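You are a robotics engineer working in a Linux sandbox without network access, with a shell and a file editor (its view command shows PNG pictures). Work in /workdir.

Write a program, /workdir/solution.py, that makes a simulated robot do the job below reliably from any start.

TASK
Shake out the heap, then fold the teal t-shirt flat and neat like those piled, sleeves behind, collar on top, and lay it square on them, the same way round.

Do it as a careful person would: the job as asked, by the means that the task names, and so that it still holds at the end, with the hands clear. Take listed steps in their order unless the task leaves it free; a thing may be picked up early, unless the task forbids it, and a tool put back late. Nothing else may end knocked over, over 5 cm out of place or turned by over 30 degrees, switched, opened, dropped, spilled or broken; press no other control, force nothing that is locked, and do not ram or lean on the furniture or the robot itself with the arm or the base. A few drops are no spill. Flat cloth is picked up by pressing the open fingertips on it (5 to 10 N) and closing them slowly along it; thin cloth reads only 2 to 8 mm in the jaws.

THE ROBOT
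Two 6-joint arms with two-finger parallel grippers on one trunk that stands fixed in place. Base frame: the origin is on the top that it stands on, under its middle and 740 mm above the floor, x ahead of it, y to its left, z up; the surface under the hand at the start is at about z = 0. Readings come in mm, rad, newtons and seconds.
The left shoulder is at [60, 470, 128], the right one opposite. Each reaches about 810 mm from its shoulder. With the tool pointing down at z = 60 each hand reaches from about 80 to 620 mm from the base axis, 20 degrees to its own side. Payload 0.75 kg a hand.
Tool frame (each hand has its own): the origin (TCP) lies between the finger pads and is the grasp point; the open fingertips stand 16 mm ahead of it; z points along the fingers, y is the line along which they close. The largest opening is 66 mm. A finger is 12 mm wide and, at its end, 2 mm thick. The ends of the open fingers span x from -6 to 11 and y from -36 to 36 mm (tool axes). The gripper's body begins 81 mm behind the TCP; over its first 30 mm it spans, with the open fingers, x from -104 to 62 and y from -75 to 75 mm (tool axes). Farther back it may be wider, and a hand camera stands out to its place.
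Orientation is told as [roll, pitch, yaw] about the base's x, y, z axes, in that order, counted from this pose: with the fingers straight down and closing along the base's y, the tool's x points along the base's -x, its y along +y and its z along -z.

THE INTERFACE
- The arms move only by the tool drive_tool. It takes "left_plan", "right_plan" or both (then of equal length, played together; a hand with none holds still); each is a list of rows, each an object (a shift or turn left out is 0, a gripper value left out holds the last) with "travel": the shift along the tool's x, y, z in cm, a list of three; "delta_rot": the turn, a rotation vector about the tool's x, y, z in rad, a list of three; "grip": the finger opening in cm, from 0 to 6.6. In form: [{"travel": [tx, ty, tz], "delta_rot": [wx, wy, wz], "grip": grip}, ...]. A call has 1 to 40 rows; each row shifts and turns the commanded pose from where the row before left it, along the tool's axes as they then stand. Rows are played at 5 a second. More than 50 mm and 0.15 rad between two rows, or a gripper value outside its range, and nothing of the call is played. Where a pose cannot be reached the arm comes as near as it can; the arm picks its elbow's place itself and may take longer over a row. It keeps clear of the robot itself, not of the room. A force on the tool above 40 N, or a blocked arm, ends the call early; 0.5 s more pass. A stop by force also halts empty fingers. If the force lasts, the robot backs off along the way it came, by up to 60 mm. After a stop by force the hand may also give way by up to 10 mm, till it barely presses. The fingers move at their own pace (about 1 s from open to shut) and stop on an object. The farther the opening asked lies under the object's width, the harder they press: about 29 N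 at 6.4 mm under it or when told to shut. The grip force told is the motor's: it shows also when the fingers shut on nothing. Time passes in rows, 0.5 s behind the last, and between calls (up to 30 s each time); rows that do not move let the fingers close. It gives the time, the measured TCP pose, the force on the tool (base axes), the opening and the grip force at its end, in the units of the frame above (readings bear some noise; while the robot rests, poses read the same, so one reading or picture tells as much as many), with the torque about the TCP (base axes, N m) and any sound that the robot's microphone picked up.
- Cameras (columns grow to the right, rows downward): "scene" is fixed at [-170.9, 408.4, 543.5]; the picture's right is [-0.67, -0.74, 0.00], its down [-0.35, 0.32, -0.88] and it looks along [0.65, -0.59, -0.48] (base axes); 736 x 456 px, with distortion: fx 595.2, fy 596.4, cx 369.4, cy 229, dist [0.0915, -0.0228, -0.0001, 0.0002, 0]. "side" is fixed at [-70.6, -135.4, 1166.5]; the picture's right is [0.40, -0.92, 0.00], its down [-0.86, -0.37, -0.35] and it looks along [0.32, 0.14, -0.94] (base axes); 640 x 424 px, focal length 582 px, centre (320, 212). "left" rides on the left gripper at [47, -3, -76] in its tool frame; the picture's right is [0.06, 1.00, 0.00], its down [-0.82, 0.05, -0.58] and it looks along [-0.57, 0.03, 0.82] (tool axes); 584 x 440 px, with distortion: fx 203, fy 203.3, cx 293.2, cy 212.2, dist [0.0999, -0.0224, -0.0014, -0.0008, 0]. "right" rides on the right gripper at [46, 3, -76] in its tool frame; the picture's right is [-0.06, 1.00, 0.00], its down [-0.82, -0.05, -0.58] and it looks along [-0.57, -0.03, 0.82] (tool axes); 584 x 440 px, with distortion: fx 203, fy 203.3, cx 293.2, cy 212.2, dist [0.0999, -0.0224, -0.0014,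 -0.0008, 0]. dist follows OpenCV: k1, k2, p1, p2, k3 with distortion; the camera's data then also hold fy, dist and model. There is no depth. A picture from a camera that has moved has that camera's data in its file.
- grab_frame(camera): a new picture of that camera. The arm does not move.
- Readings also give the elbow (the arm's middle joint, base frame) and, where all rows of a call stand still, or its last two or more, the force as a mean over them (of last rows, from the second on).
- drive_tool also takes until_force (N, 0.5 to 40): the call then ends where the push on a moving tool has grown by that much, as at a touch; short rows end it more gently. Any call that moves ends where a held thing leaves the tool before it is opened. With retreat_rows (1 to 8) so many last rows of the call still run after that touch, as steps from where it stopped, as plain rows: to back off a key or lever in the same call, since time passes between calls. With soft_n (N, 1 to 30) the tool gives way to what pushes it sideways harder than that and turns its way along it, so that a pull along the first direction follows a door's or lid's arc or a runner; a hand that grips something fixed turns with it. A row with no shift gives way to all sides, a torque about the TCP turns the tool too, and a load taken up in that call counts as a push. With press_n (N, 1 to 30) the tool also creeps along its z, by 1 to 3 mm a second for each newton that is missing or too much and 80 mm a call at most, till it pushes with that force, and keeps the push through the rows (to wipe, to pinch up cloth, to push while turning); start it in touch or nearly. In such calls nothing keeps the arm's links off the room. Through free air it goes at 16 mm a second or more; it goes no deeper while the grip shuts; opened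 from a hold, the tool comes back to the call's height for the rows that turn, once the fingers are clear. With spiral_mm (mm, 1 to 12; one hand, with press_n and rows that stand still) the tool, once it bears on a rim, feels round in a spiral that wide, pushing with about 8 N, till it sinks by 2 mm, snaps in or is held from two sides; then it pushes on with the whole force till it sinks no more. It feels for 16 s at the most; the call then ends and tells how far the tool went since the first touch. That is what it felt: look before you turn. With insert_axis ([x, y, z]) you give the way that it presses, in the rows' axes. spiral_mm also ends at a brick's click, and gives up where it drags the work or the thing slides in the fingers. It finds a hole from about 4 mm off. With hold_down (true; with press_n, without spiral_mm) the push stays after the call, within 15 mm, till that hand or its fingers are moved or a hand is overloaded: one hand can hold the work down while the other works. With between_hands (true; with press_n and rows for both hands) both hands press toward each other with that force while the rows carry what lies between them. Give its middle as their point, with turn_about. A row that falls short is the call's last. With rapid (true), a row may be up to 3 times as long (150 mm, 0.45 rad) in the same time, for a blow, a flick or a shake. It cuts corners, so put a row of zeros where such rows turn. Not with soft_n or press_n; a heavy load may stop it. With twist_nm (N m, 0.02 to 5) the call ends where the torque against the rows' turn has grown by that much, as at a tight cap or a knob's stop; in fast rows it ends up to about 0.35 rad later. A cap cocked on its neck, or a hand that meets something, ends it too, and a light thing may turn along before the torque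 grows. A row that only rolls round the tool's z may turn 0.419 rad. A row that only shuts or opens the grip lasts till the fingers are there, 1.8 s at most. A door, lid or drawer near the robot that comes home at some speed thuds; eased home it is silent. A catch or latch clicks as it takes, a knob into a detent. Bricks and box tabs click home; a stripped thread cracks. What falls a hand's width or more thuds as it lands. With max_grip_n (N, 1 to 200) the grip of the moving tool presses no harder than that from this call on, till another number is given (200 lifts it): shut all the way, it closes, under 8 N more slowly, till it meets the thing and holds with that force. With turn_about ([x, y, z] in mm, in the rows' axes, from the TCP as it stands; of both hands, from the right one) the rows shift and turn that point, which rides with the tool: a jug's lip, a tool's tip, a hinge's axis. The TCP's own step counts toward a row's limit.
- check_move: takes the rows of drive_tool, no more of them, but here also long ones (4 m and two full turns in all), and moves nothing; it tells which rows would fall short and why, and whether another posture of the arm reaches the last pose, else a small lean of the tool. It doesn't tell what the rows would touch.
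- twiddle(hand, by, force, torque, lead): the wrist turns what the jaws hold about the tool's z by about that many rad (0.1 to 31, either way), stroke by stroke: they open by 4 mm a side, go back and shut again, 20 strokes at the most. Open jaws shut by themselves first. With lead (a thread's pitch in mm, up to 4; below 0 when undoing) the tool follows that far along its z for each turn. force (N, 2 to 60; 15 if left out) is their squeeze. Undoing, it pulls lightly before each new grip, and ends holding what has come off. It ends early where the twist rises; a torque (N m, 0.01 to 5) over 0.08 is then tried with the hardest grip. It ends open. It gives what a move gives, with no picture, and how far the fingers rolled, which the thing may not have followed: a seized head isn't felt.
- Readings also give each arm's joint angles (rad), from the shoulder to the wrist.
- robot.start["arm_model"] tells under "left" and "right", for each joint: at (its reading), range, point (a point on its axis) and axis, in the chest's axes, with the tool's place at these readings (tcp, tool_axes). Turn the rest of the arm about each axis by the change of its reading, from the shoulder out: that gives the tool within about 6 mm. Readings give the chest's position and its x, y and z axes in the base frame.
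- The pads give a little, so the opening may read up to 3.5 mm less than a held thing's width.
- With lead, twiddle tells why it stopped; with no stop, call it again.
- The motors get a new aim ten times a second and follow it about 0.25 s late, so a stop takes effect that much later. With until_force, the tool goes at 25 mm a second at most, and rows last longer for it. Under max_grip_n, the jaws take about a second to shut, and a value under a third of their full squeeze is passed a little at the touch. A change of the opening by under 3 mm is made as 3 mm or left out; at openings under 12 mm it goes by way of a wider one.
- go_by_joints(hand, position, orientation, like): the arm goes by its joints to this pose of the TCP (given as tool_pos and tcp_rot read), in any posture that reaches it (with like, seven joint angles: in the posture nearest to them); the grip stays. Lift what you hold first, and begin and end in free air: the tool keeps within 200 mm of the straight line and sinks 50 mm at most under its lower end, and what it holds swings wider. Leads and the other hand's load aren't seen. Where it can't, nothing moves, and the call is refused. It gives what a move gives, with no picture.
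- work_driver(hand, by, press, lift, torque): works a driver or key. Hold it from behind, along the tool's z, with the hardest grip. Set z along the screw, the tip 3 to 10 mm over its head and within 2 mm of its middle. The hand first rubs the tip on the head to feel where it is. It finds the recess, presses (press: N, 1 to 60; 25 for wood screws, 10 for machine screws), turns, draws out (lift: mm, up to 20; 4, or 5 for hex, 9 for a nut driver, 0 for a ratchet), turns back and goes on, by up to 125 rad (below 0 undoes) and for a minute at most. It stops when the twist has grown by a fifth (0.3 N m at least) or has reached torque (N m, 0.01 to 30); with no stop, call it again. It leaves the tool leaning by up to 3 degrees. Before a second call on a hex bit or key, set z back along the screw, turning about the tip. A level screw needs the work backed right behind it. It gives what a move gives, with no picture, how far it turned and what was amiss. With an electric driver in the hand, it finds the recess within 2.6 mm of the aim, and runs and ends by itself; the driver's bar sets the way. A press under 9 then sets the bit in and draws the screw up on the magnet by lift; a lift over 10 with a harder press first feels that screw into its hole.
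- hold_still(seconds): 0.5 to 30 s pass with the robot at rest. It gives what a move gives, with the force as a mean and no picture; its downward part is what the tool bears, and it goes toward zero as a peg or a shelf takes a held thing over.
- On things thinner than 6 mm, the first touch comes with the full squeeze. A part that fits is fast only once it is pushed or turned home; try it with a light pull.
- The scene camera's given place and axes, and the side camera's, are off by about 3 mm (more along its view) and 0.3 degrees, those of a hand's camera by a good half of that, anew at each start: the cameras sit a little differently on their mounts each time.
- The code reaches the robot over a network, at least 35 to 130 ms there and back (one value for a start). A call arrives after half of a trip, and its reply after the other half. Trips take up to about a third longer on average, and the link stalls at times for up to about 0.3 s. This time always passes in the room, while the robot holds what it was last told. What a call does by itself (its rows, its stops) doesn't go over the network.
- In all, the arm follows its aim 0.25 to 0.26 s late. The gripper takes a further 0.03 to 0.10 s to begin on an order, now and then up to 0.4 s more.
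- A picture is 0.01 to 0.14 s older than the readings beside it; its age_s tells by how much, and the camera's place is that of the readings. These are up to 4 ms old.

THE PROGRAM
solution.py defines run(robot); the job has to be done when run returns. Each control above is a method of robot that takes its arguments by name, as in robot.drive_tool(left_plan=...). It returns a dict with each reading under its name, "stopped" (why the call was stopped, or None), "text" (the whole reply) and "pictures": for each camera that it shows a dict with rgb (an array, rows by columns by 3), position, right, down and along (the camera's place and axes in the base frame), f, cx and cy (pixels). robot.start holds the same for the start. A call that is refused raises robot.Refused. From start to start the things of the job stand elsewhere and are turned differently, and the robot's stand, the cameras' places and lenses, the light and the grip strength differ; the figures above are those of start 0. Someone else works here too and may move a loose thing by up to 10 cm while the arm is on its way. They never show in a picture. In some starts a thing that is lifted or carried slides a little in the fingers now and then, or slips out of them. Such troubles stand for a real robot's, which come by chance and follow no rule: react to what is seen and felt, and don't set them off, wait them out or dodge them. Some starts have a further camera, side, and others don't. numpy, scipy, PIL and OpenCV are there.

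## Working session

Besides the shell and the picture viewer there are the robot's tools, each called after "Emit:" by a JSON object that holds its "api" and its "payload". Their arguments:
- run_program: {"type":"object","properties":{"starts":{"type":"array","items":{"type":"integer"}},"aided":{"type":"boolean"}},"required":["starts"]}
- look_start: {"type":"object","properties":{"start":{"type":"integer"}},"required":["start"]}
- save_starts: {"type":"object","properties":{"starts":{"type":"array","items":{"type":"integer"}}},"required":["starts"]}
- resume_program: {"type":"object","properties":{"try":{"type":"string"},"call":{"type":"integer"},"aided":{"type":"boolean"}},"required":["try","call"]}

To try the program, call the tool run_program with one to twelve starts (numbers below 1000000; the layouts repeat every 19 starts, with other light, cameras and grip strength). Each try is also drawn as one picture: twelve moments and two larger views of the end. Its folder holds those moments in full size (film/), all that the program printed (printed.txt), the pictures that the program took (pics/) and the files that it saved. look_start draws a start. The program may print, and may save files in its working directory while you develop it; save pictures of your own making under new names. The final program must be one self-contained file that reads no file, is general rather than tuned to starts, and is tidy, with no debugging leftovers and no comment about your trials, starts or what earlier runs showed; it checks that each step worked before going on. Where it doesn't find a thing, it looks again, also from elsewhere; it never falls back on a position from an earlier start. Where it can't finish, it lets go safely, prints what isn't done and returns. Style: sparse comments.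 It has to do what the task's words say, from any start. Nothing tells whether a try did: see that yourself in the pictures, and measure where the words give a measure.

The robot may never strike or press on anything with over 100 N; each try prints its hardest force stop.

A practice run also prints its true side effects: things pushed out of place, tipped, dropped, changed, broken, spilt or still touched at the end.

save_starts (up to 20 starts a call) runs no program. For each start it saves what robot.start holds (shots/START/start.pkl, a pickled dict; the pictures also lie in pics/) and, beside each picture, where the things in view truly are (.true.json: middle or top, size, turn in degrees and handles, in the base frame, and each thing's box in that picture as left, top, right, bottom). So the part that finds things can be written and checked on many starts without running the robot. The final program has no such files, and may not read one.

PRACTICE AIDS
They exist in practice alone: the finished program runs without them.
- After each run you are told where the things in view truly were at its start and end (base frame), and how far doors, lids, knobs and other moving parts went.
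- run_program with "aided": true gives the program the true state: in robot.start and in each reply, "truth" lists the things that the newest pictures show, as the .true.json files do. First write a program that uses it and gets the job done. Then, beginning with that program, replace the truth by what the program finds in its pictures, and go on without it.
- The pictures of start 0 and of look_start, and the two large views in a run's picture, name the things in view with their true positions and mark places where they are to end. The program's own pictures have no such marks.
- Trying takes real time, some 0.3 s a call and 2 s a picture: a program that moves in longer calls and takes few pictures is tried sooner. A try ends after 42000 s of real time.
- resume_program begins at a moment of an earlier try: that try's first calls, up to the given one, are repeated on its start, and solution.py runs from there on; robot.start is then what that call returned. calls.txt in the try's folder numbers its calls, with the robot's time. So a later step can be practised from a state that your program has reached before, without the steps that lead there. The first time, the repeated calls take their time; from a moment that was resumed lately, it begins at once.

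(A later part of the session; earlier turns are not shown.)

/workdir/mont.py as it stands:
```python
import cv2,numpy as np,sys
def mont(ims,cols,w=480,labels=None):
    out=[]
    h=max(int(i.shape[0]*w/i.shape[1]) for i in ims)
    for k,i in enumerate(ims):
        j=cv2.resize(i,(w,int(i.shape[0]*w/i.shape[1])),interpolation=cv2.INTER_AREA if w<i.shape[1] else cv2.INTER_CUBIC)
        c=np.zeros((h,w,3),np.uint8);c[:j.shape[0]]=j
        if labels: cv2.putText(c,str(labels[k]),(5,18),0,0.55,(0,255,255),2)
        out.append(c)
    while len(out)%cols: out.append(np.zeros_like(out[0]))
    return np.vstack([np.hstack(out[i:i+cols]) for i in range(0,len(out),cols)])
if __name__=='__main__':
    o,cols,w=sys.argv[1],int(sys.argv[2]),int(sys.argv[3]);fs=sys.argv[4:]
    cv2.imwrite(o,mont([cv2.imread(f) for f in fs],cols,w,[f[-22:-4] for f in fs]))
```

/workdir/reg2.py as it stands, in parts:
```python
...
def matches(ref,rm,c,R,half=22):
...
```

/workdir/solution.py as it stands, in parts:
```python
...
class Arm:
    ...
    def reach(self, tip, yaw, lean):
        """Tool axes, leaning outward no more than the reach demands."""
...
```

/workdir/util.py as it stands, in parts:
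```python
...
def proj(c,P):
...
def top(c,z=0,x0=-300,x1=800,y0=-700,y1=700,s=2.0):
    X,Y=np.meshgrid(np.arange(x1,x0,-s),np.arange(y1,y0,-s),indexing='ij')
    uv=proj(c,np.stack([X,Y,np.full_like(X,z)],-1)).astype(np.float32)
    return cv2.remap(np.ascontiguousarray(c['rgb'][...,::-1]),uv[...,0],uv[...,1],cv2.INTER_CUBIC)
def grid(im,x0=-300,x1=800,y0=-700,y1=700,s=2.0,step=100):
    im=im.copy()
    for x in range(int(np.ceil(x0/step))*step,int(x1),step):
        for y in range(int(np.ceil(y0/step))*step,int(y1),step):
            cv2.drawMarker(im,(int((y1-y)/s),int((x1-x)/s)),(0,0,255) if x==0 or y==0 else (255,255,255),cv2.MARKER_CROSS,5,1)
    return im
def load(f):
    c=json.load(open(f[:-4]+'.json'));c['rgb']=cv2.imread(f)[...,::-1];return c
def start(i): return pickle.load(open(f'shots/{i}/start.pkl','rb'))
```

```bash
cd /workdir; cat > reg3.py <<'E'
from reg import *
import sys
J=[0,1,3,4,5,6]
def fk(M,q):
    R=np.eye(3);t=np.zeros(3);ax=[];pt=[]
    for j in J:
        a=np.array(M['axis'][j]);p=np.array(M['point'][j])+[0,0,128.1]
        ax.append(R@a);pt.append(R@p+t)
        r=Rot.from_rotvec(a*(q[j]-M['at'][j])).as_matrix()
        t=R@(p-r@p)+t;R=R@r
    return np.array(ax),np.array(pt),R@(np.array(M['tcp'])+[0,0,128.1])+t
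def corr(ax,pt,tcp,x,mode):
    # x: 6 offsets, 4 sag, 3 base shift
    com=[(pt[1]+pt[2])/2,(pt[2]+pt[4])/2,(pt[4]*.6+tcp*.4)];ms=[.8,.9,.9]
    tq=[sum(m*np.cross(c-pt[j],[0,0,-9.81e-3])@ax[j] for c,m in list(zip(com,ms))[k:]) for j,k in((1,0),(2,1),(3,2),(4,2))]
    d=x[:6].copy()
    if mode: d[1:5]+=x[6:10]*np.array(tq)
    R=np.eye(3);t=np.zeros(3)
    for a,p,e in zip(ax,pt,d):
        r=Rot.from_rotvec(a*e).as_matrix();t=R@(p-r@p)+t;R=R@r
    return R,t+x[10:13]
for st in (14,4,10,8):
  model,out=pickle.load(open(f'v/reg{st}.pkl','rb'))
  for n in('left','right'):
    O=[o for o in out if o[0]==n];F=[fk(model[n],o[1][n+'_joint angles']) for o in O]
    def cam(i,x,mode):
        R,t=corr(*F[i],x,mode);c=dict(O[i][2]);B=np.array([c['right'],c['down'],c['along']]).T
        c['position']=R@(c['position']+B@x[16:19])+t
        B=R@B@Rot.from_rotvec(x[13:16]).as_matrix();c['right'],c['down'],c['along']=B.T
        return c
    sig=np.r_[[.03]*6,[.003,.005,.02,.02],[4]*3,[.004]*3,[1.5]*3]
    for mode,idx in((0,range(len(O))),(1,range(len(O))),(1,range(1,6))):
        f=lambda x,I=idx:np.concatenate([(proj(cam(i,x,mode),O[i][3][2])-O[i][3][1]).ravel()/np.sqrt(len(O[i][3][1])/6)/1.0 for i in I]+[x/sig])
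        x=least_squares(f,np.zeros(19),x_scale=sig).x
        e=[np.sqrt(((proj(cam(i,x,mode),O[i][3][2])-O[i][3][1])**2).sum(1).mean()) for i in range(len(O))]
        te=np.array([(lambda R,t:R@O[i][4]+t-O[i][4]-O[i][5])(*corr(*F[i],x,mode)) for i in range(len(O))])
        print(st,n,mode,len(idx),'px',np.round(np.median(e),2),np.round(max(e),2),'off',np.degrees(x[:6]).round(1),'sag',np.degrees(x[6:10]).round(2),'b',x[10:13].round(1),'tipres',np.median(abs(te),0).round(1))
E
python3 reg3.py
```

```text
14 left 0 16 px 0.99 4.49 off [ 0.4  0.   0.2 -0.5  3.5 -2. ] sag [-0. -0. -0. -0.] b [12.9  4.9  1.1] tipres [0.7 1.4 0.7]
14 left 1 16 px 0.91 4.49 off [ 0.4  0.4 -1.  -0.4  3.6 -2. ] sag [-0.03  0.23  0.25 -0.15] b [12.9  5.3  1.8] tipres [0.7 1.5 0.4]
14 left 1 5 px 0.93 4.99 off [ 0.3  0.2  0.1 -0.7  3.5 -1.9] sag [-0.01  0.01  0.15 -0.08] b [11.   4.4  1.4] tipres [1.3 0.8 0.8]
14 right 0 16 px 0.87 1.55 off [-0.3  0.   0.1  0.6 -1.2 -1.9] sag [-0. -0. -0. -0.] b [-3.9  1.4  2.5] tipres [0.7 1.1 1.7]
14 right 1 16 px 0.85 1.56 off [-0.3  0.2 -0.1  0.6 -1.2 -1.9] sag [-0.01  0.02  0.21  0.05] b [-4.   1.3  3.1] tipres [0.7 1.2 1.4]
14 right 1 5 px 1.14 2.21 off [-0.2 -0.5 -0.   0.7 -0.5 -1.7] sag [ 0.03 -0.07  0.47  0.14] b [-1.7  1.6 -0.6] tipres [1.3 1.2 0.5]
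4 left 0 16 px 0.59 1.26 off [-0.8  0.  -0.   2.3  0.1 -1.8] sag [ 0. -0.  0.  0.] b [ 2.7  3.3 -0.6] tipres [1.6 2.3 2.2]
4 left 1 16 px 0.58 1.27 off [-0.8  0.  -0.   2.3  0.  -1.8] sag [-0.    0.01  0.04  0.11] b [ 2.6  3.3 -0.2] tipres [1.7 2.4 1.8]
4 left 1 5 px 0.69 1.45 off [-0.7 -0.1 -0.   2.2 -0.1 -1.8] sag [0.   0.04 0.18 0.09] b [2.4 3.4 0.6] tipres [1.8 2.2 1.5]
4 right 0 16 px 0.47 0.7 off [-1.3 -0.4  0.1  4.4  0.7  4. ] sag [ 0.  0.  0. -0.] b [ 5.  -0.3 -1.2] tipres [1.  1.  0.2]
4 right 1 16 px 0.46 0.68 off [-1.3 -0.8  0.6  4.4  0.7  4. ] sag [ 0.03 -0.08 -0.02  0.01] b [ 5.1 -0.1 -1.8] tipres [1.  1.1 0.2]
4 right 1 5 px 0.76 2.06 off [-1.4  0.   0.2  4.4  0.5  3.9] sag [-0.02 -0.04  0.17  0.02] b [ 3.4 -0.2  0.2] tipres [1.  0.3 0.4]
10 left 0 16 px 1.0 2.31 off [ 1.1  0.6  0.3 -3.5  1.1  1.1] sag [-0.  0. -0.  0.] b [10.   3.1  2.5] tipres [2.7 1.8 3.2]
10 left 1 16 px 0.99 2.25 off [ 1.1  1.1 -1.1 -3.4  1.2  1.1] sag [-0.05  0.33  0.34  0.11] b [9.7 3.5 4.4] tipres [2.8 1.5 1.6]
10 left 1 5 px 1.36 2.85 off [ 1.2  0.4  0.5 -3.9  1.   1.2] sag [-0.03  0.03  0.56  0.09] b [7.2 2.7 2.8] tipres [1.  1.4 1.1]
10 right 0 16 px 0.86 1.24 off [ 0.9  0.4 -0.2 -3.1  1.3 -1.3] sag [0. 0. 0. 0.] b [6.9 5.3 1.8] tipres [1.  1.3 1.6]
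10 right 1 16 px 0.89 1.19 off [ 0.9  0.3 -0.5 -3.   1.3 -1.3] sag [0.01 0.06 0.23 0.01] b [6.9 5.4 2. ] tipres [0.9 1.3 1. ]
10 right 1 5 px 1.04 1.68 off [ 0.9  0.2 -0.3 -3.   1.3 -1.3] sag [ 0.03 -0.04  0.69  0.07] b [7.1 4.6 2.5] tipres [1.3 1.5 0.6]
8 left 0 15 px 0.88 1.66 off [-0.8 -0.3  0.1  2.1  2.5  1.4] sag [ 0. -0.  0. -0.] b [5.7 3.7 0. ] tipres [2.1 0.6 0.7]
8 left 1 15 px 0.88 1.65 off [-0.8  0.6  0.2  2.1  2.6  1.4] sag [-0.06 -0.12 -0.04 -0.15] b [5.8 4.2 0.3] tipres [1.9 1.  0.9]
8 left 1 5 px 0.9 2.55 off [-1.   0.  -0.2  2.4  2.8  1.2] sag [-0.01 -0.03 -0.12  0.29] b [ 5.9  3.4 -0.7] tipres [1.5 1.1 1.2]
8 right 0 14 px 0.93 1.12 off [-0.2  0.2  0.5  1.6  1.6 -4.6] sag [-0.  0.  0. -0.] b [ 7.5 -0.6  4.4] tipres [1.6 1.3 2.3]
8 right 1 14 px 0.93 1.11 off [-0.2 -0.1  0.5  1.6  1.6 -4.6] sag [0.02 0.05 0.14 0.12] b [ 7.7 -0.4  4.6] tipres [1.6 1.4 1.6]
8 right 1 5 px 1.14 1.58 off [-0.4  0.4 -0.3  1.7  2.1 -4.6] sag [0.   0.02 0.72 0.3 ] b [ 6.1 -1.4  3.5] tipres [1.3 1.3 1.5]
```

```bash
cd /workdir; cat > src/motion.py <<'E'
import cv2
import numpy as np
from scipy import ndimage
from scipy.optimize import least_squares
from scipy.spatial.transform import Rotation as Rot

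FINGERS_DOWN = np.diag([-1.0, 1.0, -1.0])
TIP = 16.0
OPEN = 66.0
UPRIGHT = np.zeros(2)


def norm(v):
    return float(np.linalg.norm(v))


def unit(v):
    return np.asarray(v, float) / max(norm(v), 1e-9)


def heading(angle):
    return np.array([np.cos(angle), np.sin(angle)])


def bearing(v):
    return float(np.arctan2(v[1], v[0]))


def wrap(angle):
    return (angle + np.pi) % (2 * np.pi) - np.pi


def perp(v):
    return np.array([-v[1], v[0]])


def at(xy, z):
    return np.array([xy[0], xy[1], z], float)


def turn(vector):
    return cv2.Rodrigues(np.asarray(vector, float))[0]


def turn_between(a, b):
    return Rot.from_matrix(a.T @ b).as_rotvec()


def tool_axes(yaw, lean):
    """Fingers down, turned by yaw, then swung toward the level vector lean by its length."""
    return turn([lean[1], -lean[0], 0.0]) @ turn([0.0, 0.0, yaw]) @ FINGERS_DOWN


class Arm:
    """One arm's geometry, calibration and aim. Places are those of the fingertips."""

    def __init__(self, name, start):
        self.name = name
        model = start["arm_model"][name]
        points = np.array(model["point"])
        self.shoulder = points[1] + start["chest position"]
        self.side = np.sign(self.shoulder[1])
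        self.upper = norm(points[3] - points[1])
        self.fore = norm(points[5] - points[3])
        self.hand = norm(model["tcp"] - points[5]) + TIP
        self.errors = np.zeros(9)
        self.mount = np.zeros(6)
        self.note(start)
        self.command = self.reading
        self.adopt(*self.reading)
        self.grip = self.opening if self.opening > 15 else 0.0

    def note(self, reply):
        axes = Rot.from_euler("xyz", reply[self.name + "_tcp_rot"]).as_matrix() @ FINGERS_DOWN
        self.reading = (reply[self.name + "_tool_pos"] + TIP * axes[:, 2], axes)
        self.opening = reply[self.name + "_opening"]
        self.force = np.array(reply[self.name + "_wrist_force"])

    def adopt(self, tip, axes):
        self.tip = tip
        self.lean = unit(axes[:2, 2]) * np.arccos(np.clip(-axes[2, 2], -1, 1))
        rest = tool_axes(0.0, self.lean).T @ axes
        middle = self.azimuth(tip)
        self.yaw = middle + wrap(np.arctan2(rest[0, 1], rest[0, 0]) - middle)

    def azimuth(self, place):
        return bearing(np.asarray(place)[:2] - self.shoulder[:2])

    def distance(self, place):
        return norm(np.asarray(place)[:2] - self.shoulder[:2])

    def elbow_and_wrist(self, tip, axes):
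        d = tip - self.hand * axes[:, 2] - self.shoulder
        span = norm(d)
        bend = np.arccos(np.clip((self.upper**2 + span**2 - self.fore**2) / (2 * self.upper * span), -1, 1))
        rise = np.arctan2(norm(d[:2]), d[2]) - bend
        return self.shoulder + at(unit(d[:2]) * np.sin(rise), np.cos(rise)) * self.upper, self.shoulder + d

    def joints(self, tip, axes):
        elbow, wrist = self.elbow_and_wrist(tip, axes)
        across, along = at(perp(heading(self.azimuth(wrist))), 0.0), unit(wrist - elbow)
        return [(np.array([0.0, 0.0, 1.0]), self.shoulder), (across, self.shoulder), (across, elbow),
                (along, wrist), (unit(np.cross(along, axes[:, 2])), wrist), (axes[:, 2], wrist)]

    def correction(self, joints, errors):
        """The rigid motion from where the hand is read to where it truly is."""
        rotation, shift = np.eye(3), errors[6:9].copy()
        for (axis, point), error in zip(joints, errors):
            step = turn(axis * error)
            shift += rotation @ (point - step @ point)
            rotation = rotation @ step
        return rotation, shift

    def true_tip(self):
        rotation, shift = self.correction(self.joints(*self.reading), self.errors)
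        return rotation @ self.reading[0] + shift

    def strain(self, tip, axes):
        """Above zero where the pose is out of comfortable reach."""
        elbow, wrist = self.elbow_and_wrist(tip, axes)
        span = norm(wrist - self.shoulder)
        bend = np.arccos(np.clip(unit(wrist - elbow) @ axes[:, 2], -1, 1))
        return max((span - (self.upper + self.fore - 22)) / 100, bend - 2.05)

    def extra_lean(self, tip, yaw, lean):
        """The least further lean away from the shoulder that brings tip into reach."""
        out = heading(self.azimuth(tip))
        if self.strain(tip, tool_axes(yaw, lean)) <= 0:
            return 0 * out
        low, high = 0.0, 2.0
        for _ in range(10):
            mid = (low + high) / 2
            low, high = (mid, high) if self.strain(tip, tool_axes(yaw, lean + mid * out)) > 0 else (low, mid)
        return high * out

    def command_for(self, tip, yaw, lean):
        axes = tool_axes(yaw, lean + self.extra_lean(tip, yaw, lean))
        rotation, shift = self.correction(self.joints(tip, axes), self.errors)
        return rotation.T @ (tip - shift), rotation.T @ axes

    def yaw_closing(self, direction, place, prefer=0.0):
        """The yaw that closes the fingers along direction, nearest to the wrist's middle plus prefer."""
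        middle = self.azimuth(place) + prefer
        return middle + wrap(2 * (bearing(direction) - np.pi / 2 - middle)) / 2

    def leg(self, step, count):
        """Rows from the present aim to that of step, and the state after them."""
        tip, yaw = np.asarray(step.get("tip", self.tip), float), step.get("yaw", self.yaw)
        lean, grip = np.asarray(step.get("lean", self.lean), float), step.get("grip", self.grip)
        last_tip, last_axes = self.command
        first_tip, first_axes = self.command_for(self.tip, self.yaw, self.lean)
        lag, twist = last_tip - first_tip, turn_between(first_axes, last_axes)
        rows = []
        for t in np.arange(1, count + 1) / count:
            place, axes = self.command_for(self.tip + t * (tip - self.tip), self.yaw + t * (yaw - self.yaw),
                                           self.lean + t * (lean - self.lean))
            place, axes = place + (1 - t) * lag, axes @ turn((1 - t) * twist)
            travel = place - last_tip - TIP * (axes[:, 2] - last_axes[:, 2])
            rows.append({"travel": (last_axes.T @ travel / 10).tolist(),
                         "delta_rot": turn_between(last_axes, axes).tolist(),
                         "grip": float(np.clip(self.grip + t * (grip - self.grip), 0, OPEN)) / 10})
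            last_tip, last_axes = place, axes
        return rows, (tip, yaw, lean, grip, (last_tip, last_axes))


class Mover:
    def __init__(self, robot):
        self.robot = robot
        self.arms = (Arm("left", robot.start), Arm("right", robot.start))
        self.reply = robot.start

    def go(self, paths, speed=240.0, **options):
        """Play paths together. A path is a list of steps: dicts of tip, yaw, lean, grip, rows and speed."""
        most_travel, most_turn = (148.0, 0.44) if options.get("rapid") else (49.5, 0.148)
        plans = {arm: [] for arm in paths}
        for k in range(max(map(len, paths.values()))):
            steps = {arm: path[k] if k < len(path) else {} for arm, path in paths.items()}
            count = 1
            for arm, step in steps.items():
                way = norm(step.get("tip", arm.tip) - arm.tip)
                count = max(count, step.get("rows", 1), int(np.ceil(5 * way / step.get("speed", speed))))
            while True:
                legs = {arm: arm.leg(step, count) for arm, step in steps.items()}
                excess = max(max(norm(row["delta_rot"]) / most_turn, 10 * norm(row["travel"]) / most_travel)
                             for rows, _ in legs.values() for row in rows)
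                if excess <= 1 or count > 120:
                    break
                count = max(count + 1, int(count * min(excess, 3)))
            for arm, (rows, state) in legs.items():
                plans[arm] += rows
                arm.tip, arm.yaw, arm.lean, arm.grip, arm.command = state
        total = max(map(len, plans.values()))
        size = int(np.ceil(total / np.ceil(total / 40)))
        for first in range(0, total, size):
            self.reply = self.robot.drive_tool(
                **{arm.name + "_plan": rows[first:first + size] for arm, rows in plans.items()}, **options)
            for arm in self.arms:
                arm.note(self.reply)
            if self.reply["stopped"]:
                for arm in paths:
                    arm.command = arm.reading
                    arm.adopt(arm.true_tip(), arm.reading[1])
                return False
        return True

E
cat > src/vision.py <<'E'

CELL = 2.0
MAP_X, MAP_Y = np.meshgrid(np.arange(760, -480, -CELL), np.arange(720, -720, -CELL), indexing="ij")
MAP_XY = np.stack([MAP_X, MAP_Y], -1)


def cells(points):
    """Map column and row of places on the table."""
    points = np.asarray(points, float)
    return np.stack([MAP_Y[0, 0] - points[..., 1], MAP_X[0, 0] - points[..., 0]], -1) / CELL


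def places(pixels):
    pixels = np.asarray(pixels, float)
    return np.stack([MAP_X[0, 0] - CELL * pixels[..., 1], MAP_Y[0, 0] - CELL * pixels[..., 0]], -1)


def disc(radius):
    size = 2 * int(round(radius / CELL)) + 1
    return cv2.getStructuringElement(cv2.MORPH_ELLIPSE, (size, size))


def morph(mask, operation, radius):
    return cv2.morphologyEx(mask.astype(np.uint8), operation, disc(radius)) > 0


def colour_classes(rgb):
    """Where a picture shows teal cloth and where the wooden top."""
    r, g, b = np.moveaxis(rgb.astype(np.float32), -1, 0)
    teal = (g - r > 0.14 * (g + r) + 2) & (b > 0.55 * g) & (b < 1.35 * g)
    wood = (r - b > 0.17 * (r + b)) & (r > g) & (g > b) & (r > 45)
    return teal, wood


class View:
    """A picture with its camera's pose."""

    def __init__(self, picture):
        self.rgb = np.ascontiguousarray(picture["rgb"])
        self.position = np.array(picture["position"], float)
        self.axes = np.array([picture["right"], picture["down"], picture["along"]], float).T
        self.focal = np.array([picture["f"], picture.get("fy", picture["f"])], float)
        self.centre = np.array([picture["cx"], picture["cy"]], float)
        self.dist = picture.get("dist", [0.0] * 5)

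    def moved(self, rotation, shift, mount=np.zeros(6)):
        view = object.__new__(View)
        view.__dict__.update(self.__dict__)
        view.position = rotation @ (self.position + self.axes @ mount[3:]) + shift
        view.axes = rotation @ self.axes @ turn(mount[:3])
        return view

    def remounted(self, mount):
        return self.moved(np.eye(3), 0.0, mount)

    def project(self, points):
        d = (np.asarray(points, float) - self.position) @ self.axes
        depth = np.maximum(d[..., 2], 1e-3)
        x, y = d[..., 0] / depth, d[..., 1] / depth
        k1, k2, p1, p2, k3 = self.dist
        behind = x * x + y * y > 3.0
        r2 = np.minimum(x * x + y * y, 3.0)
        gain = 1 + r2 * (k1 + r2 * (k2 + r2 * k3))
        pixels = np.stack([x * gain + 2 * p1 * x * y + p2 * (r2 + 2 * x * x),
                           y * gain + 2 * p2 * x * y + p1 * (r2 + 2 * y * y)], -1) * self.focal + self.centre
        pixels[behind] = -99.0
        return pixels

    def plan(self, height=0.0):
        """The picture laid on the map, true for things at that height. Black where unseen."""
        pixels = self.project(np.dstack([MAP_XY, np.full(MAP_X.shape, height)])).astype(np.float32)
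        inside = ((pixels > 1) & (pixels < np.array(self.rgb.shape[1::-1]) - 2)).all(-1)
        return cv2.remap(self.rgb, pixels, None, cv2.INTER_LINEAR) * inside[..., None]

    def slant(self):
        return np.linalg.norm(MAP_XY - self.position[:2], axis=-1) / self.position[2]


def grain(view, most_slant=1.6):
    """The fine pattern of the table top on the map, and where it is seen."""
    plan = view.plan()
    seen = morph(morph(colour_classes(plan)[1], cv2.MORPH_CLOSE, 10), cv2.MORPH_ERODE, 5) & (view.slant() < most_slant)
    weight = seen.astype(np.float32)
    light = np.log(cv2.cvtColor(plan, cv2.COLOR_RGB2GRAY).astype(np.float32) + 5) * weight
    fine, coarse = (cv2.GaussianBlur(light, (0, 0), s) / (cv2.GaussianBlur(weight, (0, 0), s) + 1e-3) for s in (0.8, 5))
    return (fine - coarse) * weight, weight


def grain_matches(reference, view, search, half=22):
    """Pixels of view and the places on the table that they show."""
    pattern, seen = grain(view)
    usable = np.minimum(*(cv2.blur(m, (2 * half + 1,) * 2) for m in (seen, reference[1]))) > 0.75
    edge = half + search
    here, there = [], []
    for v, u in np.argwhere(usable[edge:-edge:14, edge:-edge:14]) * 14 + edge:
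        score = cv2.matchTemplate(reference[0][v - edge:v + edge + 1, u - edge:u + edge + 1],
                                  pattern[v - half:v + half + 1, u - half:u + half + 1], cv2.TM_CCOEFF_NORMED)
        j, i = np.unravel_index(score.argmax(), score.shape)
        if score[j, i] < 0.45 or min(i, j) == 0 or max(i, j) == 2 * search:
            continue
        s = score[j - 1:j + 2, i - 1:i + 2].astype(float)
        mixed = (s[0, 2] + s[2, 0] - s[0, 0] - s[2, 2]) / 4
        sharpness = np.array([[2 * s[1, 1] - s[1, 0] - s[1, 2], mixed], [mixed, 2 * s[1, 1] - s[0, 1] - s[2, 1]]])
        if np.linalg.eigvalsh(sharpness)[0] > 0.002:
            fraction = np.linalg.solve(sharpness, [(s[1, 2] - s[1, 0]) / 2, (s[2, 1] - s[0, 1]) / 2])
            here.append([u, v])
            there.append([u + i - search, v + j - search] + np.clip(fraction, -1, 1))
    if len(here) < 12:
        return None
    here, there = (np.pad(places(p), ((0, 0), (0, 1))) for p in (here, there))
    return view.project(here), there


def register(reference, view, searches=(22, 8, 4), spread=(0.08, 20.0)):
    """The change of view's pose that lays its table pattern on the reference, with the matches."""
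    mount, scale = np.zeros(6), np.repeat(spread, 3)
    for search in searches:
        found = grain_matches(reference, view.remounted(mount), search)
        if found is None:
            return None
        pixels, points = found
        for tolerance in (8, 3, 1.5) if search > 4 else (1,):
            mount = least_squares(lambda x: np.r_[(view.remounted(x).project(points) - pixels).ravel(), x / scale],
                                  mount, loss="cauchy", f_scale=tolerance, x_scale=scale).x
    good = np.linalg.norm(view.remounted(mount).project(points) - pixels, axis=1) < 2.0
    if good.sum() < 12 or good.mean() < 0.6:
        return None
    return mount, pixels[good], points[good]


def hand_view(arm, view, joints, errors=None, mount=None):
    rotation, shift = arm.correction(joints, arm.errors if errors is None else errors)
    return view.moved(rotation, shift, arm.mount if mount is None else mount)


def fit_arm(arm, samples):
    """Joint offsets and camera mount from pictures matched to the table."""
    spread = np.array([0.015, 0.008, 0.008, 0.05, 0.05, 0.05, 6, 6, 3, 0.004, 0.004, 0.004, 1.5, 1.5, 1.5])

    def misfit(x):
        parts = [(hand_view(arm, view, joints, x[:9], x[9:]).project(points) - pixels).ravel() / np.sqrt(len(pixels) / 6)
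                 for view, joints, pixels, points in samples]
        return np.concatenate(parts + [x / spread])

    x = least_squares(misfit, np.r_[arm.errors, arm.mount], x_scale=spread, loss="soft_l1").x
    arm.errors, arm.mount = x[:9], x[9:]

E
cat > src/dbg.py <<'E'

import time, pickle, json
T0=time.time()
np.set_printoptions(precision=1,suppress=True,linewidth=200)
def log(*a):
    with open('log.txt','a') as f: print(*a,file=f)
def truth(m):
    t=[t for t in m.reply.get('truth',[]) if t['name']=='teal t-shirt']
    return t[0] if t else None
def show(m,tag,arms=None):
    r=m.reply
    log(f"[{tag}] real {time.time()-T0:.0f} t {r['time']} stop {r['stopped']}",*[f"| {a.name[0]} {a.tip} err {a.true_tip()-a.tip} F {a.force} open {a.opening}" for a in arms or m.arms])
def snap(m,tag,cams=('side','scene')):
    for c in cams:
        p=m.robot.grab_frame(camera=c)['pictures'][c]
        cv2.imwrite(f'{tag}_{c}.png',p['rgb'][...,::-1])
        json.dump({k:(np.asarray(v).tolist()) for k,v in p.items() if k!='rgb'},open(f'{tag}_{c}.json','w'))
def pinch(m,spec,z=-8,hover=55,tag=None):
    m.go({a:[dict(tip=at(p,hover+50),yaw=a.yaw_closing(d,p),lean=np.array(l,float),grip=g),dict(tip=at(p,25)),dict(tip=at(p,z),speed=80)] for a,(p,d,l,g) in spec.items()});show(m,'pressed',list(spec))
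    if tag: snap(m,tag+'0',[a.name for a in spec])
    m.go({a:[dict(grip=0,rows=6,tip=a.tip-[0,0,1.5]),dict(rows=1)] for a in spec});show(m,'shut',list(spec))
    if tag: snap(m,tag+'1',[a.name for a in spec])
def park(m,arms=None):
    m.go({a:[dict(tip=at(a.tip,max(a.tip[2],110))),dict(tip=np.array([300,a.shoulder[1]*1.05,260.]),yaw=0,lean=np.zeros(2),grip=66)] for a in arms or m.arms})
E
cat > src/e5.py <<'E'

def run(robot):
    m=Mover(robot);L,R=m.arms
    m.go({a:[dict(tip=np.array([260,a.side*620,280.]),yaw=a.side*.6,lean=UPRIGHT)] for a in m.arms})
    V=lambda c:View(robot.grab_frame(camera=c)['pictures'][c])
    ref=grain(V('side'));S={L:[],R:[]}
    for x,y,z,yaw,lx,ly in [(300,260,230,-.9,-.1,.2),(250,170,190,-2.0,.1,.2),(330,160,210,-2.3,-.1,-.25),(150,190,190,-1.2,-.25,.1),(200,160,200,0.,-.3,-.3)]:
        m.go({a:[dict(tip=np.array([x,y*a.side,z]),yaw=yaw*a.side,lean=np.array([lx,ly*a.side])),dict(rows=1)] for a in m.arms})
        for a in m.arms:
            v=V(a.name);j=a.joints(*a.reading);g=register(ref,hand_view(a,v,j))
            log(a.name,g and len(g[1]))
            if g: S[a].append((v,j,g[1],g[2]))
    for a in m.arms:
        fit_arm(a,S[a]);log(a.name,np.degrees(a.errors[:6]),a.errors[6:],a.errors.round(5).tolist(),a.mount.round(5).tolist())
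    t=[t for t in robot.start['truth'] if t['name']=='teal t-shirt'][0];c=np.array(t['centre'][:2]);oc=np.array(t['own_corners'])[:,:2]
    a,b=oc[2],oc[3]
    if a[1]<b[1]:a,b=b,a
    d=unit(a-b)
    pinch(m,{L:(a-d*3,perp(d),-d*.3,45),R:(b+d*3,perp(d),d*.3,45)},hover=80)
    two=lambda pts,w,**k:{x:[dict(tip=np.array([px,x.side*w,pz],float),**k) for px,pz in pts] for x in m.arms}
    m.go({x:[dict(tip=at(x.tip,150)),dict(tip=np.array([260,x.side*100,400.]),yaw=-x.side*np.pi/2,lean=np.array([0,-.5*x.side])),dict(tip=np.array([260,x.side*115,400.]))] for x in m.arms});show(m,'up')
    m.go(two([(260,400)],270),until_force=10);show(m,'taut');log(m.reply['text'][:200])
    snap(m,'a')
    w=(L.true_tip()[1]-R.true_tip()[1])/2-15
    m.go(two([(260,400)],w))
    m.go(two([(320,380),(200,400),(320,380),(260,400)],w),speed=600,rapid=True)
    m.go(two([(440,340),(420,270),(330,170),(220,80),(150,35)],w));show(m,'laid')
    m.go({a:[dict(grip=50)] for a in m.arms})
    park(m);snap(m,'b')
    oc=np.array(truth(m)['own_corners'])[:,:2];a,b=oc[0],oc[1];log(truth(m))
    if a[1]<b[1]:a,b=b,a
    d=unit(a-b);n=perp(d)
    pinch(m,{L:(a-d*14+n*2,n,(0,0),45),R:(b+d*14+n*2,n,(0,0),45)},tag='p')
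    m.go(two([(380,100),(300,300),(300,490)],138));show(m,'up');snap(m,'c',('scene','left','right'))
    m.go(two([(360,470),(240,470),(360,470),(300,490)],138),speed=600,rapid=True);show(m,'shaken')
    m.go(two([(520,440),(490,380),(420,290)],138));m.go(two([(270,150),(150,60),(100,22),(88,14)],138,lean=np.array([.6,0])));show(m,'laid')
    snap(m,'q',('scene','left','right'))
    m.go({a:[dict(grip=30),dict(tip=a.tip+[-25,0,20])] for a in m.arms})
    park(m);show(m,'park');snap(m,'d');log(truth(m))
E
cat src/motion.py src/vision.py src/dbg.py src/e5.py > solution.py
```

```text
(no output)
```

Emit:
{"api": "run_program", "payload": {"starts": [29,14,11], "aided": true}}

```text
start 29: the program ran to its end; ended at 79 s after 50 calls; force stops 1, the hardest at 48 N; side effects: none; picture: runs/007_start29/film.png
truly, at the start (base frame, mm): teal t-shirt middle [248.0, 14.0, 32.0], its own corners (two of the hem, then the upper outer ends) [[325.0, -2.0, 1.0], [253.0, 8.0, 1.0], [225.0, 122.0, 1.0], [282.0, -74.0, 1.0]], the middle of its top edge [172.0, 57.0, 5.0], 20% lying open; folded teal t-shirt middle [359.0, 337.0, 31.0], turned 98.0 degrees; folded teal t-shirt middle [359.0, 329.0, 10.0], turned 95.0 degrees
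truly, at the end (base frame, mm): teal t-shirt middle [179.0, -133.0, 20.0], its own corners (two of the hem, then the upper outer ends) [[299.0, -189.0, 2.0], [151.0, -214.0, 2.0], [199.0, -58.0, 8.0], [346.0, -108.0, 6.0]], the middle of its top edge [115.0, -131.0, 62.0], 26% lying open; folded teal t-shirt middle [359.0, 337.0, 31.0], turned 98.0 degrees; folded teal t-shirt middle [359.0, 329.0, 10.0], turned 95.0 degrees

start 14: the program ran to its end; ended at 81 s after 50 calls; force stops 0; side effects: none; picture: runs/007_start14/film.png
truly, at the start (base frame, mm): teal t-shirt middle [254.0, 26.0, 32.0], its own corners (two of the hem, then the upper outer ends) [[333.0, 31.0, 1.0], [261.0, 22.0, 1.0], [204.0, 124.0, 1.0], [310.0, -51.0, 1.0]], the middle of its top edge [170.0, 47.0, 5.0], 21% lying open; folded teal t-shirt middle [344.0, 372.0, 31.0], turned 74.0 degrees; folded teal t-shirt middle [346.0, 369.0, 10.0], turned 71.0 degrees
truly, at the end (base frame, mm): teal t-shirt middle [307.0, -2.0, 5.0], its own corners (two of the hem, then the upper outer ends) [[88.0, -146.0, 10.0], [81.0, 139.0, 21.0], [385.0, 213.0, 8.0], [395.0, -221.0, 6.0]], the middle of its top edge [506.0, -3.0, 2.0], 94% lying open; folded teal t-shirt middle [344.0, 372.0, 31.0], turned 74.0 degrees; folded teal t-shirt middle [346.0, 369.0, 10.0], turned 71.0 degrees

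start 11: the program ran to its end; ended at 83 s after 50 calls; force stops 0; side effects: none; picture: runs/007_start11/film.png
truly, at the start (base frame, mm): teal t-shirt middle [275.0, 33.0, 32.0], its own corners (two of the hem, then the upper outer ends) [[353.0, 46.0, 1.0], [282.0, 30.0, 1.0], [216.0, 127.0, 1.0], [337.0, -38.0, 1.0]], the middle of its top edge [189.0, 48.0, 5.0], 20% lying open; folded teal t-shirt middle [368.0, 384.0, 31.0], turned 110.0 degrees; folded teal t-shirt middle [370.0, 380.0, 10.0], turned 108.0 degrees
truly, at the end (base frame, mm): teal t-shirt middle [324.0, 4.0, 4.0], its own corners (two of the hem, then the upper outer ends) [[107.0, -156.0, 13.0], [101.0, 148.0, 5.0], [423.0, 232.0, 11.0], [414.0, -215.0, 10.0]], the middle of its top edge [524.0, 10.0, 2.0], 95% lying open; folded teal t-shirt middle [368.0, 384.0, 31.0], turned 110.0 degrees; folded teal t-shirt middle [370.0, 380.0, 10.0], turned 108.0 degrees
```

```bash
cd /workdir/runs; cat 007_start29/log.txt | cut -c1-330; grep -h -A3 taut 007_start1*/log.txt | cut -c1-250;  python3 ../mont.py ../v/a.png 6 320 007_start*/{a_scene,b_side,p0_left,p1_left,q_scene,d_side}.png; ls -d 007*
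```

```text
left 111
right 117
left 82
right 104
left 66
right 64
left 56
right 51
left 117
right 103
left [-1.1  0.1  0.5  3.4  1.1 -1.3] [ 7.8 -3.5  0.1] [-0.01884, 0.00132, 0.00844, 0.0599, 0.02006, -0.02313, 7.80292, -3.54209, 0.133] [0.00214, 0.00174, 0.00064, 0.96318, -0.44586, 0.18853]
right [ 1.2  0.2 -0.1 -3.1  1.2 -1.1] [ 8.1 -2.2  1.3] [0.02062, 0.00368, -0.00088, -0.05392, 0.02154, -0.01951, 8.07639, -2.17615, 1.25849] [-0.00065, -0.00143, -0.0011, -0.12279, 1.13018, 0.64175]
[pressed] real 35 t 26.1 stop None | l [225.8 119.1  -8. ] err [ 4.9 -6.  14.4] F [-2.2  3.2 20.3] open 45.6 | r [281.2 -71.1  -8. ] err [ 3.   5.6 15.3] F [ 1.1  0.1 16.3] open 45.6
[shut] real 144 t 34.0 stop None | l [225.8 119.1  -9.5] err [ -0.5 -11.4  15.7] F [-4.   2.5 22.4] open 6.4 | r [281.2 -71.1  -9.5] err [ 6.9  6.4 16.9] F [ 1.6 -0.3 16.6] open 7.0
[up] real 169 t 36.8 stop None | l [260. 115. 400.] err [ 3.5 -4.1 -3.4] F [  7.6 -11.2  10.8] open 2.8 | r [ 260. -115.  400.] err [ 2.7  0.6 -2.6] F [ 7.5 10.5 10.8] open 6.4
[taut] real 216 t 43.0 stop stopped in row 4 (right hand): the held thing left the tool; the commanded pose is now the measured one | l [265.3 243.8 399.6] err [0. 0. 0.] F [-0.3  0.1  0.3] open 2.8 | r [ 262.1 -243.8  400.2] err [0. 0. 0.] F [-1.1  0.  -1.2] open 0.0
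time: 43.0
left_tool_pos: [256.8, 249.0, 422.2]
left_tcp_rot: [0.001, -0.559, -1.586]
left_wrist_force: [-0.3, 0.1, 0.3]
left_wrist_torque: [-0.05, -0.01, 0.02]
left_opening: 2.8
left_grasp_force: 29.
[laid] real 266 t 49.6 stop None | l [150.  228.8  35. ] err [ 2.2 -1.  -0.7] F [ 5.5 -5.9  0.3] open 2.8 | r [ 150.  -228.8   35. ] err [ 1.1  1.5 -0.3] F [ 5.9  3.9 -0.8] open 0.0
{'name': 'teal t-shirt', 'centre': [268.0, 202.0, 33.0], 'corners': [[132.0, 256.0, 5.0], [137.0, 196.0, 2.0], [361.0, 153.0, 37.0], [366.0, 225.0, 42.0]], 'top_z': 95.0, 'own_corners': [[228.0, 178.0, 2.0], [325.0, 167.0, 1.0], [154.0, 198.0, 12.0], [151.0, 249.0, 6.0]], 'lies_open': 0.18, 'neck': [357.0, 204.0, 67.0]}
[pressed] real 307 t 60.2 stop stopped in row 23 (left hand): the force on the tool passed its limit at 48 N (the readings are from after the stop) (hand on the other arm); the commanded pose is now the measured one | l [263.7 192.4  22.7] err [0. 0. 0.] F [-2.6  5.1  4.9] open 44.0 | r [336.9 155.5  15.3] err [0. 0. 0.] F [ -2.
[shut] real 354 t 62.5 stop None | l [263.7 192.4  21.2] err [ 1.2 -5.   0.8] F [ 5.2 -8.5  4.9] open 6.6 | r [336.9 155.5  13.8] err [0.8 2.9 7.1] F [ 7.5 15.6  5. ] open 8.4
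[up] real 406 t 65.5 stop stopped in row 8 (left hand): the held thing left the tool; the commanded pose is now the measured one | l [370.1 138.  111.1] err [0. 0. 0.] F [ 3.2 -5.6  2.5] open 0.0 | r [ 374.  -138.7  117.4] err [0. 0. 0.] F [2.3 1.  1.5] open 7.2
[shaken] real 430 t 68.0 stop None | l [300. 138. 490.] err [-2.  -2.4 -2.5] F [ 6.4 -8.3 13.7] open 0.0 | r [ 300. -138.  490.] err [ 4.1  6.9 -3.5] F [3.4 4.6 3.2] open 7.2
[laid] real 478 t 73.9 stop None | l [ 88. 138.  14.] err [3.6 0.7 3. ] F [0.6 2.8 4.3] open 0.0 | r [  88. -138.   14.] err [9.8 2.5 5.3] F [ 5.5 -7.7  8.5] open 7.0
[park] real 506 t 78.8 stop None | l [300.  493.5 260. ] err [-6.9  1.8 -5.9] F [-5.  -0.9 -6.4] open 65.6 | r [ 300.  -493.5  260. ] err [-4.4 -1.3 -4.7] F [-4.8  0.4 -7.2] open 66.0
{'name': 'teal t-shirt', 'centre': [179.0, -133.0, 20.0], 'corners': [[162.0, -23.0, 10.0], [69.0, -142.0, 14.0], [248.0, -234.0, 8.0], [357.0, -110.0, 4.0]], 'top_z': 64.0, 'own_corners': [[299.0, -189.0, 2.0], [151.0, -214.0, 2.0], [199.0, -58.0, 8.0], [346.0, -108.0, 6.0]], 'lies_open': 0.26, 'neck': [115.0, -131.0, 62.0]}
[taut] real 213 t 44.6 stop stopped in row 4 (left hand): the force on the tool changed by as much as was asked; the commanded pose now lies on the row's line, as far along as the tool got | l [251.3 231.6 400.1] err [0. 0. 0.] F [-3.2 -3.4 -6.8] ope
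time: 44.6
left_tool_pos: [250.8, 234.1, 413.5]
left_tcp_rot: [0.002, -0.525, -1.588]
--
[taut] real 203 t 44.9 stop None | l [260. 270. 400.] err [-3.7 -6.7 -0.1] F [  6.8 -17.2   7.2] open 3.0 | r [ 260. -270.  400.] err [-3.8  8.6 -0.2] F [ 7.8 16.2  9.1] open 3.1
time: 44.9
left_tool_pos: [253.8, 259.5, 418.2]
left_tcp_rot: [0.021, -0.564, -1.564]
007_start11
007_start14
007_start29
```

View /workdir/v/a.png

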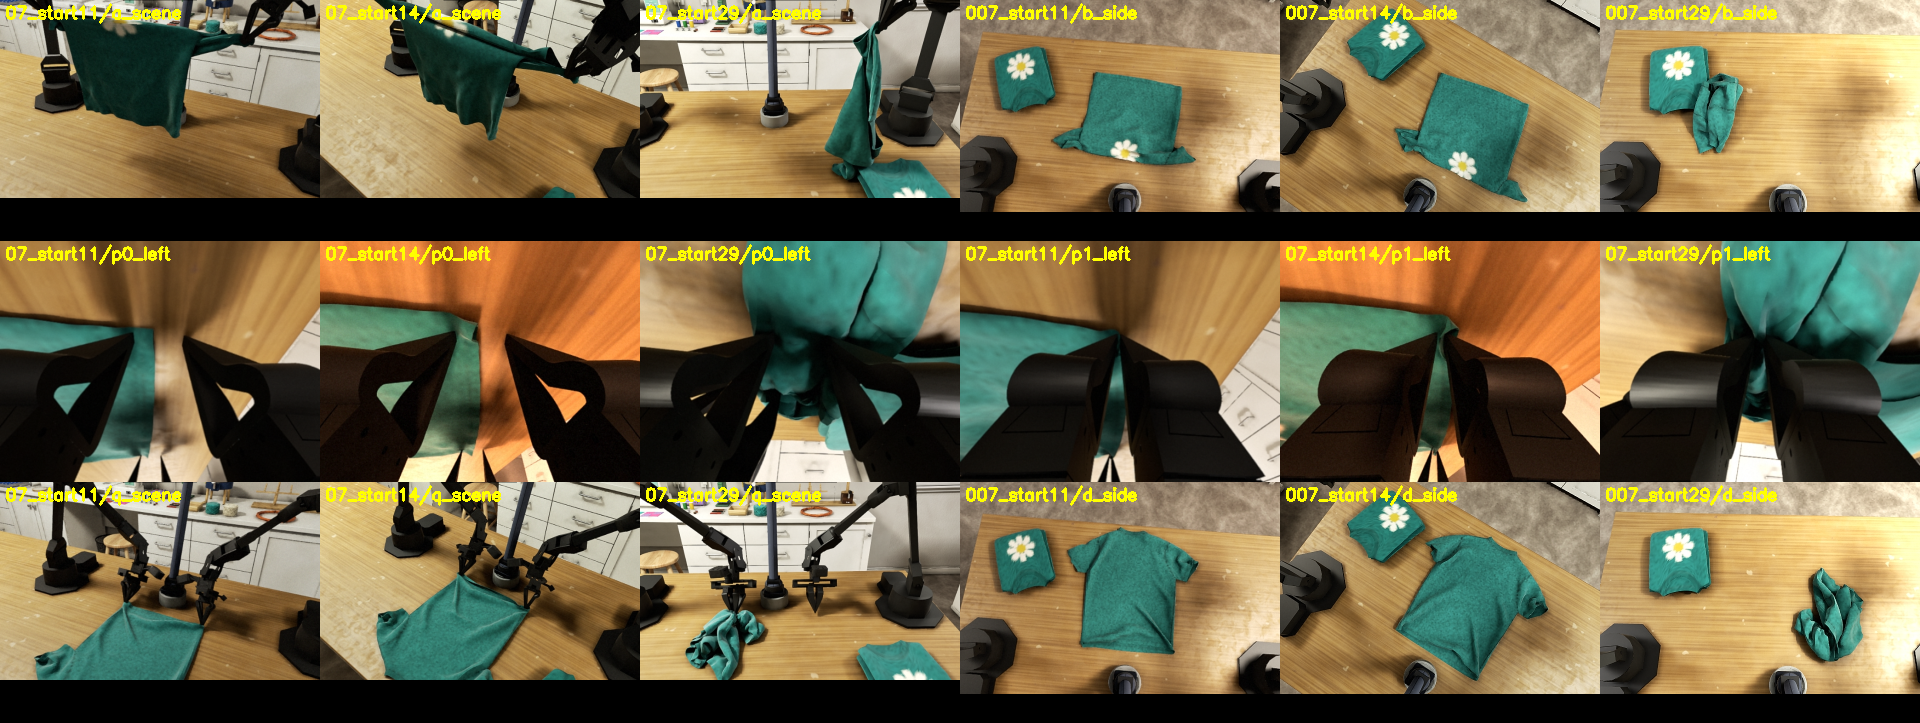

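```bash
cd /workdir/runs; cat 007_start11/log.txt | tail -22| grep -v "^left_\|^time" | cut -c1-300; grep "^left \[\|^right \[" 007_start11/log.txt;  cat 007_start11/calls.txt | tail -32| tr '\n' ';'
```

```text
left [ 0.4 -0.1 -0.2 -1.3  1.9  1. ] [ 7.7  2.2 -0.9] [0.00777, -0.00249, -0.00383, -0.02264, 0.03371, 0.01798, 7.73003, 2.19137, -0.85221] [0.00047, 0.00033, -0.00017, 2.90758, -0.48898, -1.254]
right [ 0.1 -0.1  0.  -0.2 -0.4  1.3] [0.3 2.1 0.4] [0.0011, -0.0011, 0.00068, -0.00435, -0.00726, 0.0227, 0.29249, 2.11813, 0.44577] [-0.00243, -0.00109, -0.00092, 0.99259, 0.93897, 1.07086]
[pressed] real 41 t 27.3 stop None | l [217.8 124.6  -8. ] err [ 5.3 -6.4 12.6] F [-2.2  2.2 21.3] open 46.2 | r [335.2 -35.6  -8. ] err [ 3.6  4.7 13.7] F [ 6.3  5.3 13.6] open 44.6
[shut] real 133 t 35.5 stop None | l [217.8 124.6  -9.5] err [  1.1 -10.5  13.8] F [-1.8  0.6 19.3] open 4.3 | r [335.2 -35.6  -9.5] err [ 3.1  6.6 14.8] F [ 1.6  2.6 11.6] open 7.1
[up] real 161 t 38.3 stop None | l [260. 115. 400.] err [ 4.3 -2.6 -3.8] F [ 4.1 -8.5  5.9] open 4.3 | r [ 260. -115.  400.] err [ 1.4  2.3 -2.9] F [ 7.2 12.2 12. ] open 3.7
[taut] real 213 t 44.6 stop stopped in row 4 (left hand): the force on the tool changed by as much as was asked; the commanded pose now lies on the row's line, as far along as the tool got | l [251.3 231.6 400.1] err [0. 0. 0.] F [-3.2 -3.4 -6.8] open 4.0 | r [ 252.1 -232.5  397.5] err [0. 0. 0.] F 
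[laid] real 271 t 50.9 stop None | l [150. 217.  35.] err [11.9  3.2 -0.4] F [ 4.5 -8.9 -1.3] open 4.0 | r [ 150. -217.   35.] err [ 9.4 -1.7  2. ] F [ 5.8 10.2 -2.3] open 3.4
{'name': 'teal t-shirt', 'centre': [224.0, 5.0, 8.0], 'corners': [[168.0, 255.0, 11.0], [142.0, -225.0, 12.0], [392.0, -173.0, 2.0], [421.0, 138.0, 12.0]], 'top_z': 33.0, 'own_corners': [[392.0, -173.0, 2.0], [421.0, 138.0, 12.0], [176.0, 242.0, 12.0], [137.0, -205.0, 11.0]], 'lies_open': 0.67, 'nec
[pressed] real 300 t 61.4 stop None | l [417.7 124.2  -8. ] err [13.   5.9 10.9] F [ 3.2 -3.7 14.4] open 44.3 | r [ 391.3 -158.9   -8. ] err [12.7 -6.2 11. ] F [ 5.   4.4 14.7] open 44.3
[shut] real 329 t 64.8 stop None | l [417.7 124.2  -9.5] err [12.4  2.8 12.3] F [-4.2  1.8 11.5] open 1.9 | r [ 391.3 -158.9   -9.5] err [10.8 -2.5 12.2] F [ 0.   2.4 12.7] open 1.6
[up] real 351 t 68.7 stop None | l [300. 138. 490.] err [ 7.8  0.1 -5.1] F [ 7.  -8.3 12.9] open 1.6 | r [ 300. -138.  490.] err [ 8.4 -3.  -3.7] F [ 7.6 11.1 17.5] open 1.6
[shaken] real 362 t 70.4 stop None | l [300. 138. 490.] err [ 9.1 -3.9 -6. ] F [ 0.9 -1.5 -6.3] open 1.6 | r [ 300. -138.  490.] err [13.  -4.2 -6.8] F [ 1.   0.7 -6.4] open 1.6
[laid] real 393 t 76.4 stop None | l [ 88. 138.  14.] err [16.8  4.1  0.1] F [1.4 2.5 4. ] open 1.6 | r [  88. -138.   14.] err [13.4 -1.7  0.4] F [ 1.1 -1.7  3.7] open 1.6
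[park] real 406 t 82.3 stop None | l [300.  493.7 260. ] err [14.1  5.7 -7.5] F [-7.4 -1.4 -7.2] open 66.0 | r [ 300.  -493.3  260. ] err [-3.3 -4.4 -1.2] F [-6.5  1.1 -8.5] open 66.0
{'name': 'teal t-shirt', 'centre': [324.0, 4.0, 4.0], 'corners': [[430.0, 237.0, 11.0], [92.0, 147.0, 2.0], [98.0, -155.0, 9.0], [423.0, -228.0, 15.0]], 'top_z': 24.0, 'own_corners': [[107.0, -156.0, 13.0], [101.0, 148.0, 5.0], [423.0, 232.0, 11.0], [414.0, -215.0, 10.0]], 'lies_open': 0.95, 'neck':
left [ 0.4 -0.1 -0.2 -1.3  1.9  1. ] [ 7.7  2.2 -0.9] [0.00777, -0.00249, -0.00383, -0.02264, 0.03371, 0.01798, 7.73003, 2.19137, -0.85221] [0.00047, 0.00033, -0.00017, 2.90758, -0.48898, -1.254]
right [ 0.1 -0.1  0.  -0.2 -0.4  1.3] [0.3 2.1 0.4] [0.0011, -0.0011, 0.00068, -0.00435, -0.00726, 0.0227, 0.29249, 2.11813, 0.44577] [-0.00243, -0.00109, -0.00092, 0.99259, 0.93897, 1.07086]
19 35.5 s drive_tool;20 38.3 s drive_tool;21 44.6 s drive_tool;22 44.7 s grab_frame;23 44.8 s grab_frame;24 45.7 s drive_tool;25 47.5 s drive_tool;26 50.9 s drive_tool;27 53.1 s drive_tool;28 56.5 s drive_tool;29 56.6 s grab_frame;30 56.7 s grab_frame;31 61.4 s drive_tool;32 61.5 s grab_frame;33 61.6 s grab_frame;34 64.8 s drive_tool;35 64.9 s grab_frame;36 65.0 s grab_frame;37 68.7 s drive_tool;38 68.8 s grab_frame;39 68.9 s grab_frame;40 69.0 s grab_frame;41 70.4 s drive_tool;42 73.4 s drive_tool;43 76.4 s drive_tool;44 76.5 s grab_frame;45 76.6 s grab_frame;46 76.8 s grab_frame;47 78.6 s drive_tool;48 82.3 s drive_tool;49 82.4 s grab_frame;50 82.5 s grab_frame;
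```

```bash
cd /workdir; cat > ort.py <<'E'
from util import *
import sys
# ort.py out x0 x1 y0 y1 s cols files...
o=sys.argv[1];x0,x1,y0,y1,s=map(float,sys.argv[2:7]);cols=int(sys.argv[7]);k=dict(x0=x0,x1=x1,y0=y0,y1=y1,s=s)
ims=[]
for f in sys.argv[8:]:
    z=3
    if ':' in f: f,z=f.split(':');z=float(z)
    ims.append(grid(top(load(f),z,**k),**k,step=50))
cv2.imwrite(o,mont(ims,cols,ims[0].shape[1],[f.split('/')[-1][:14] for f in sys.argv[8:]]))
E
python3 ort.py v/a.png 50 560 -270 270 0.8 2 runs/007_start11/d_side.png runs/007_start14/d_side.png
```

```text
(no output)
```

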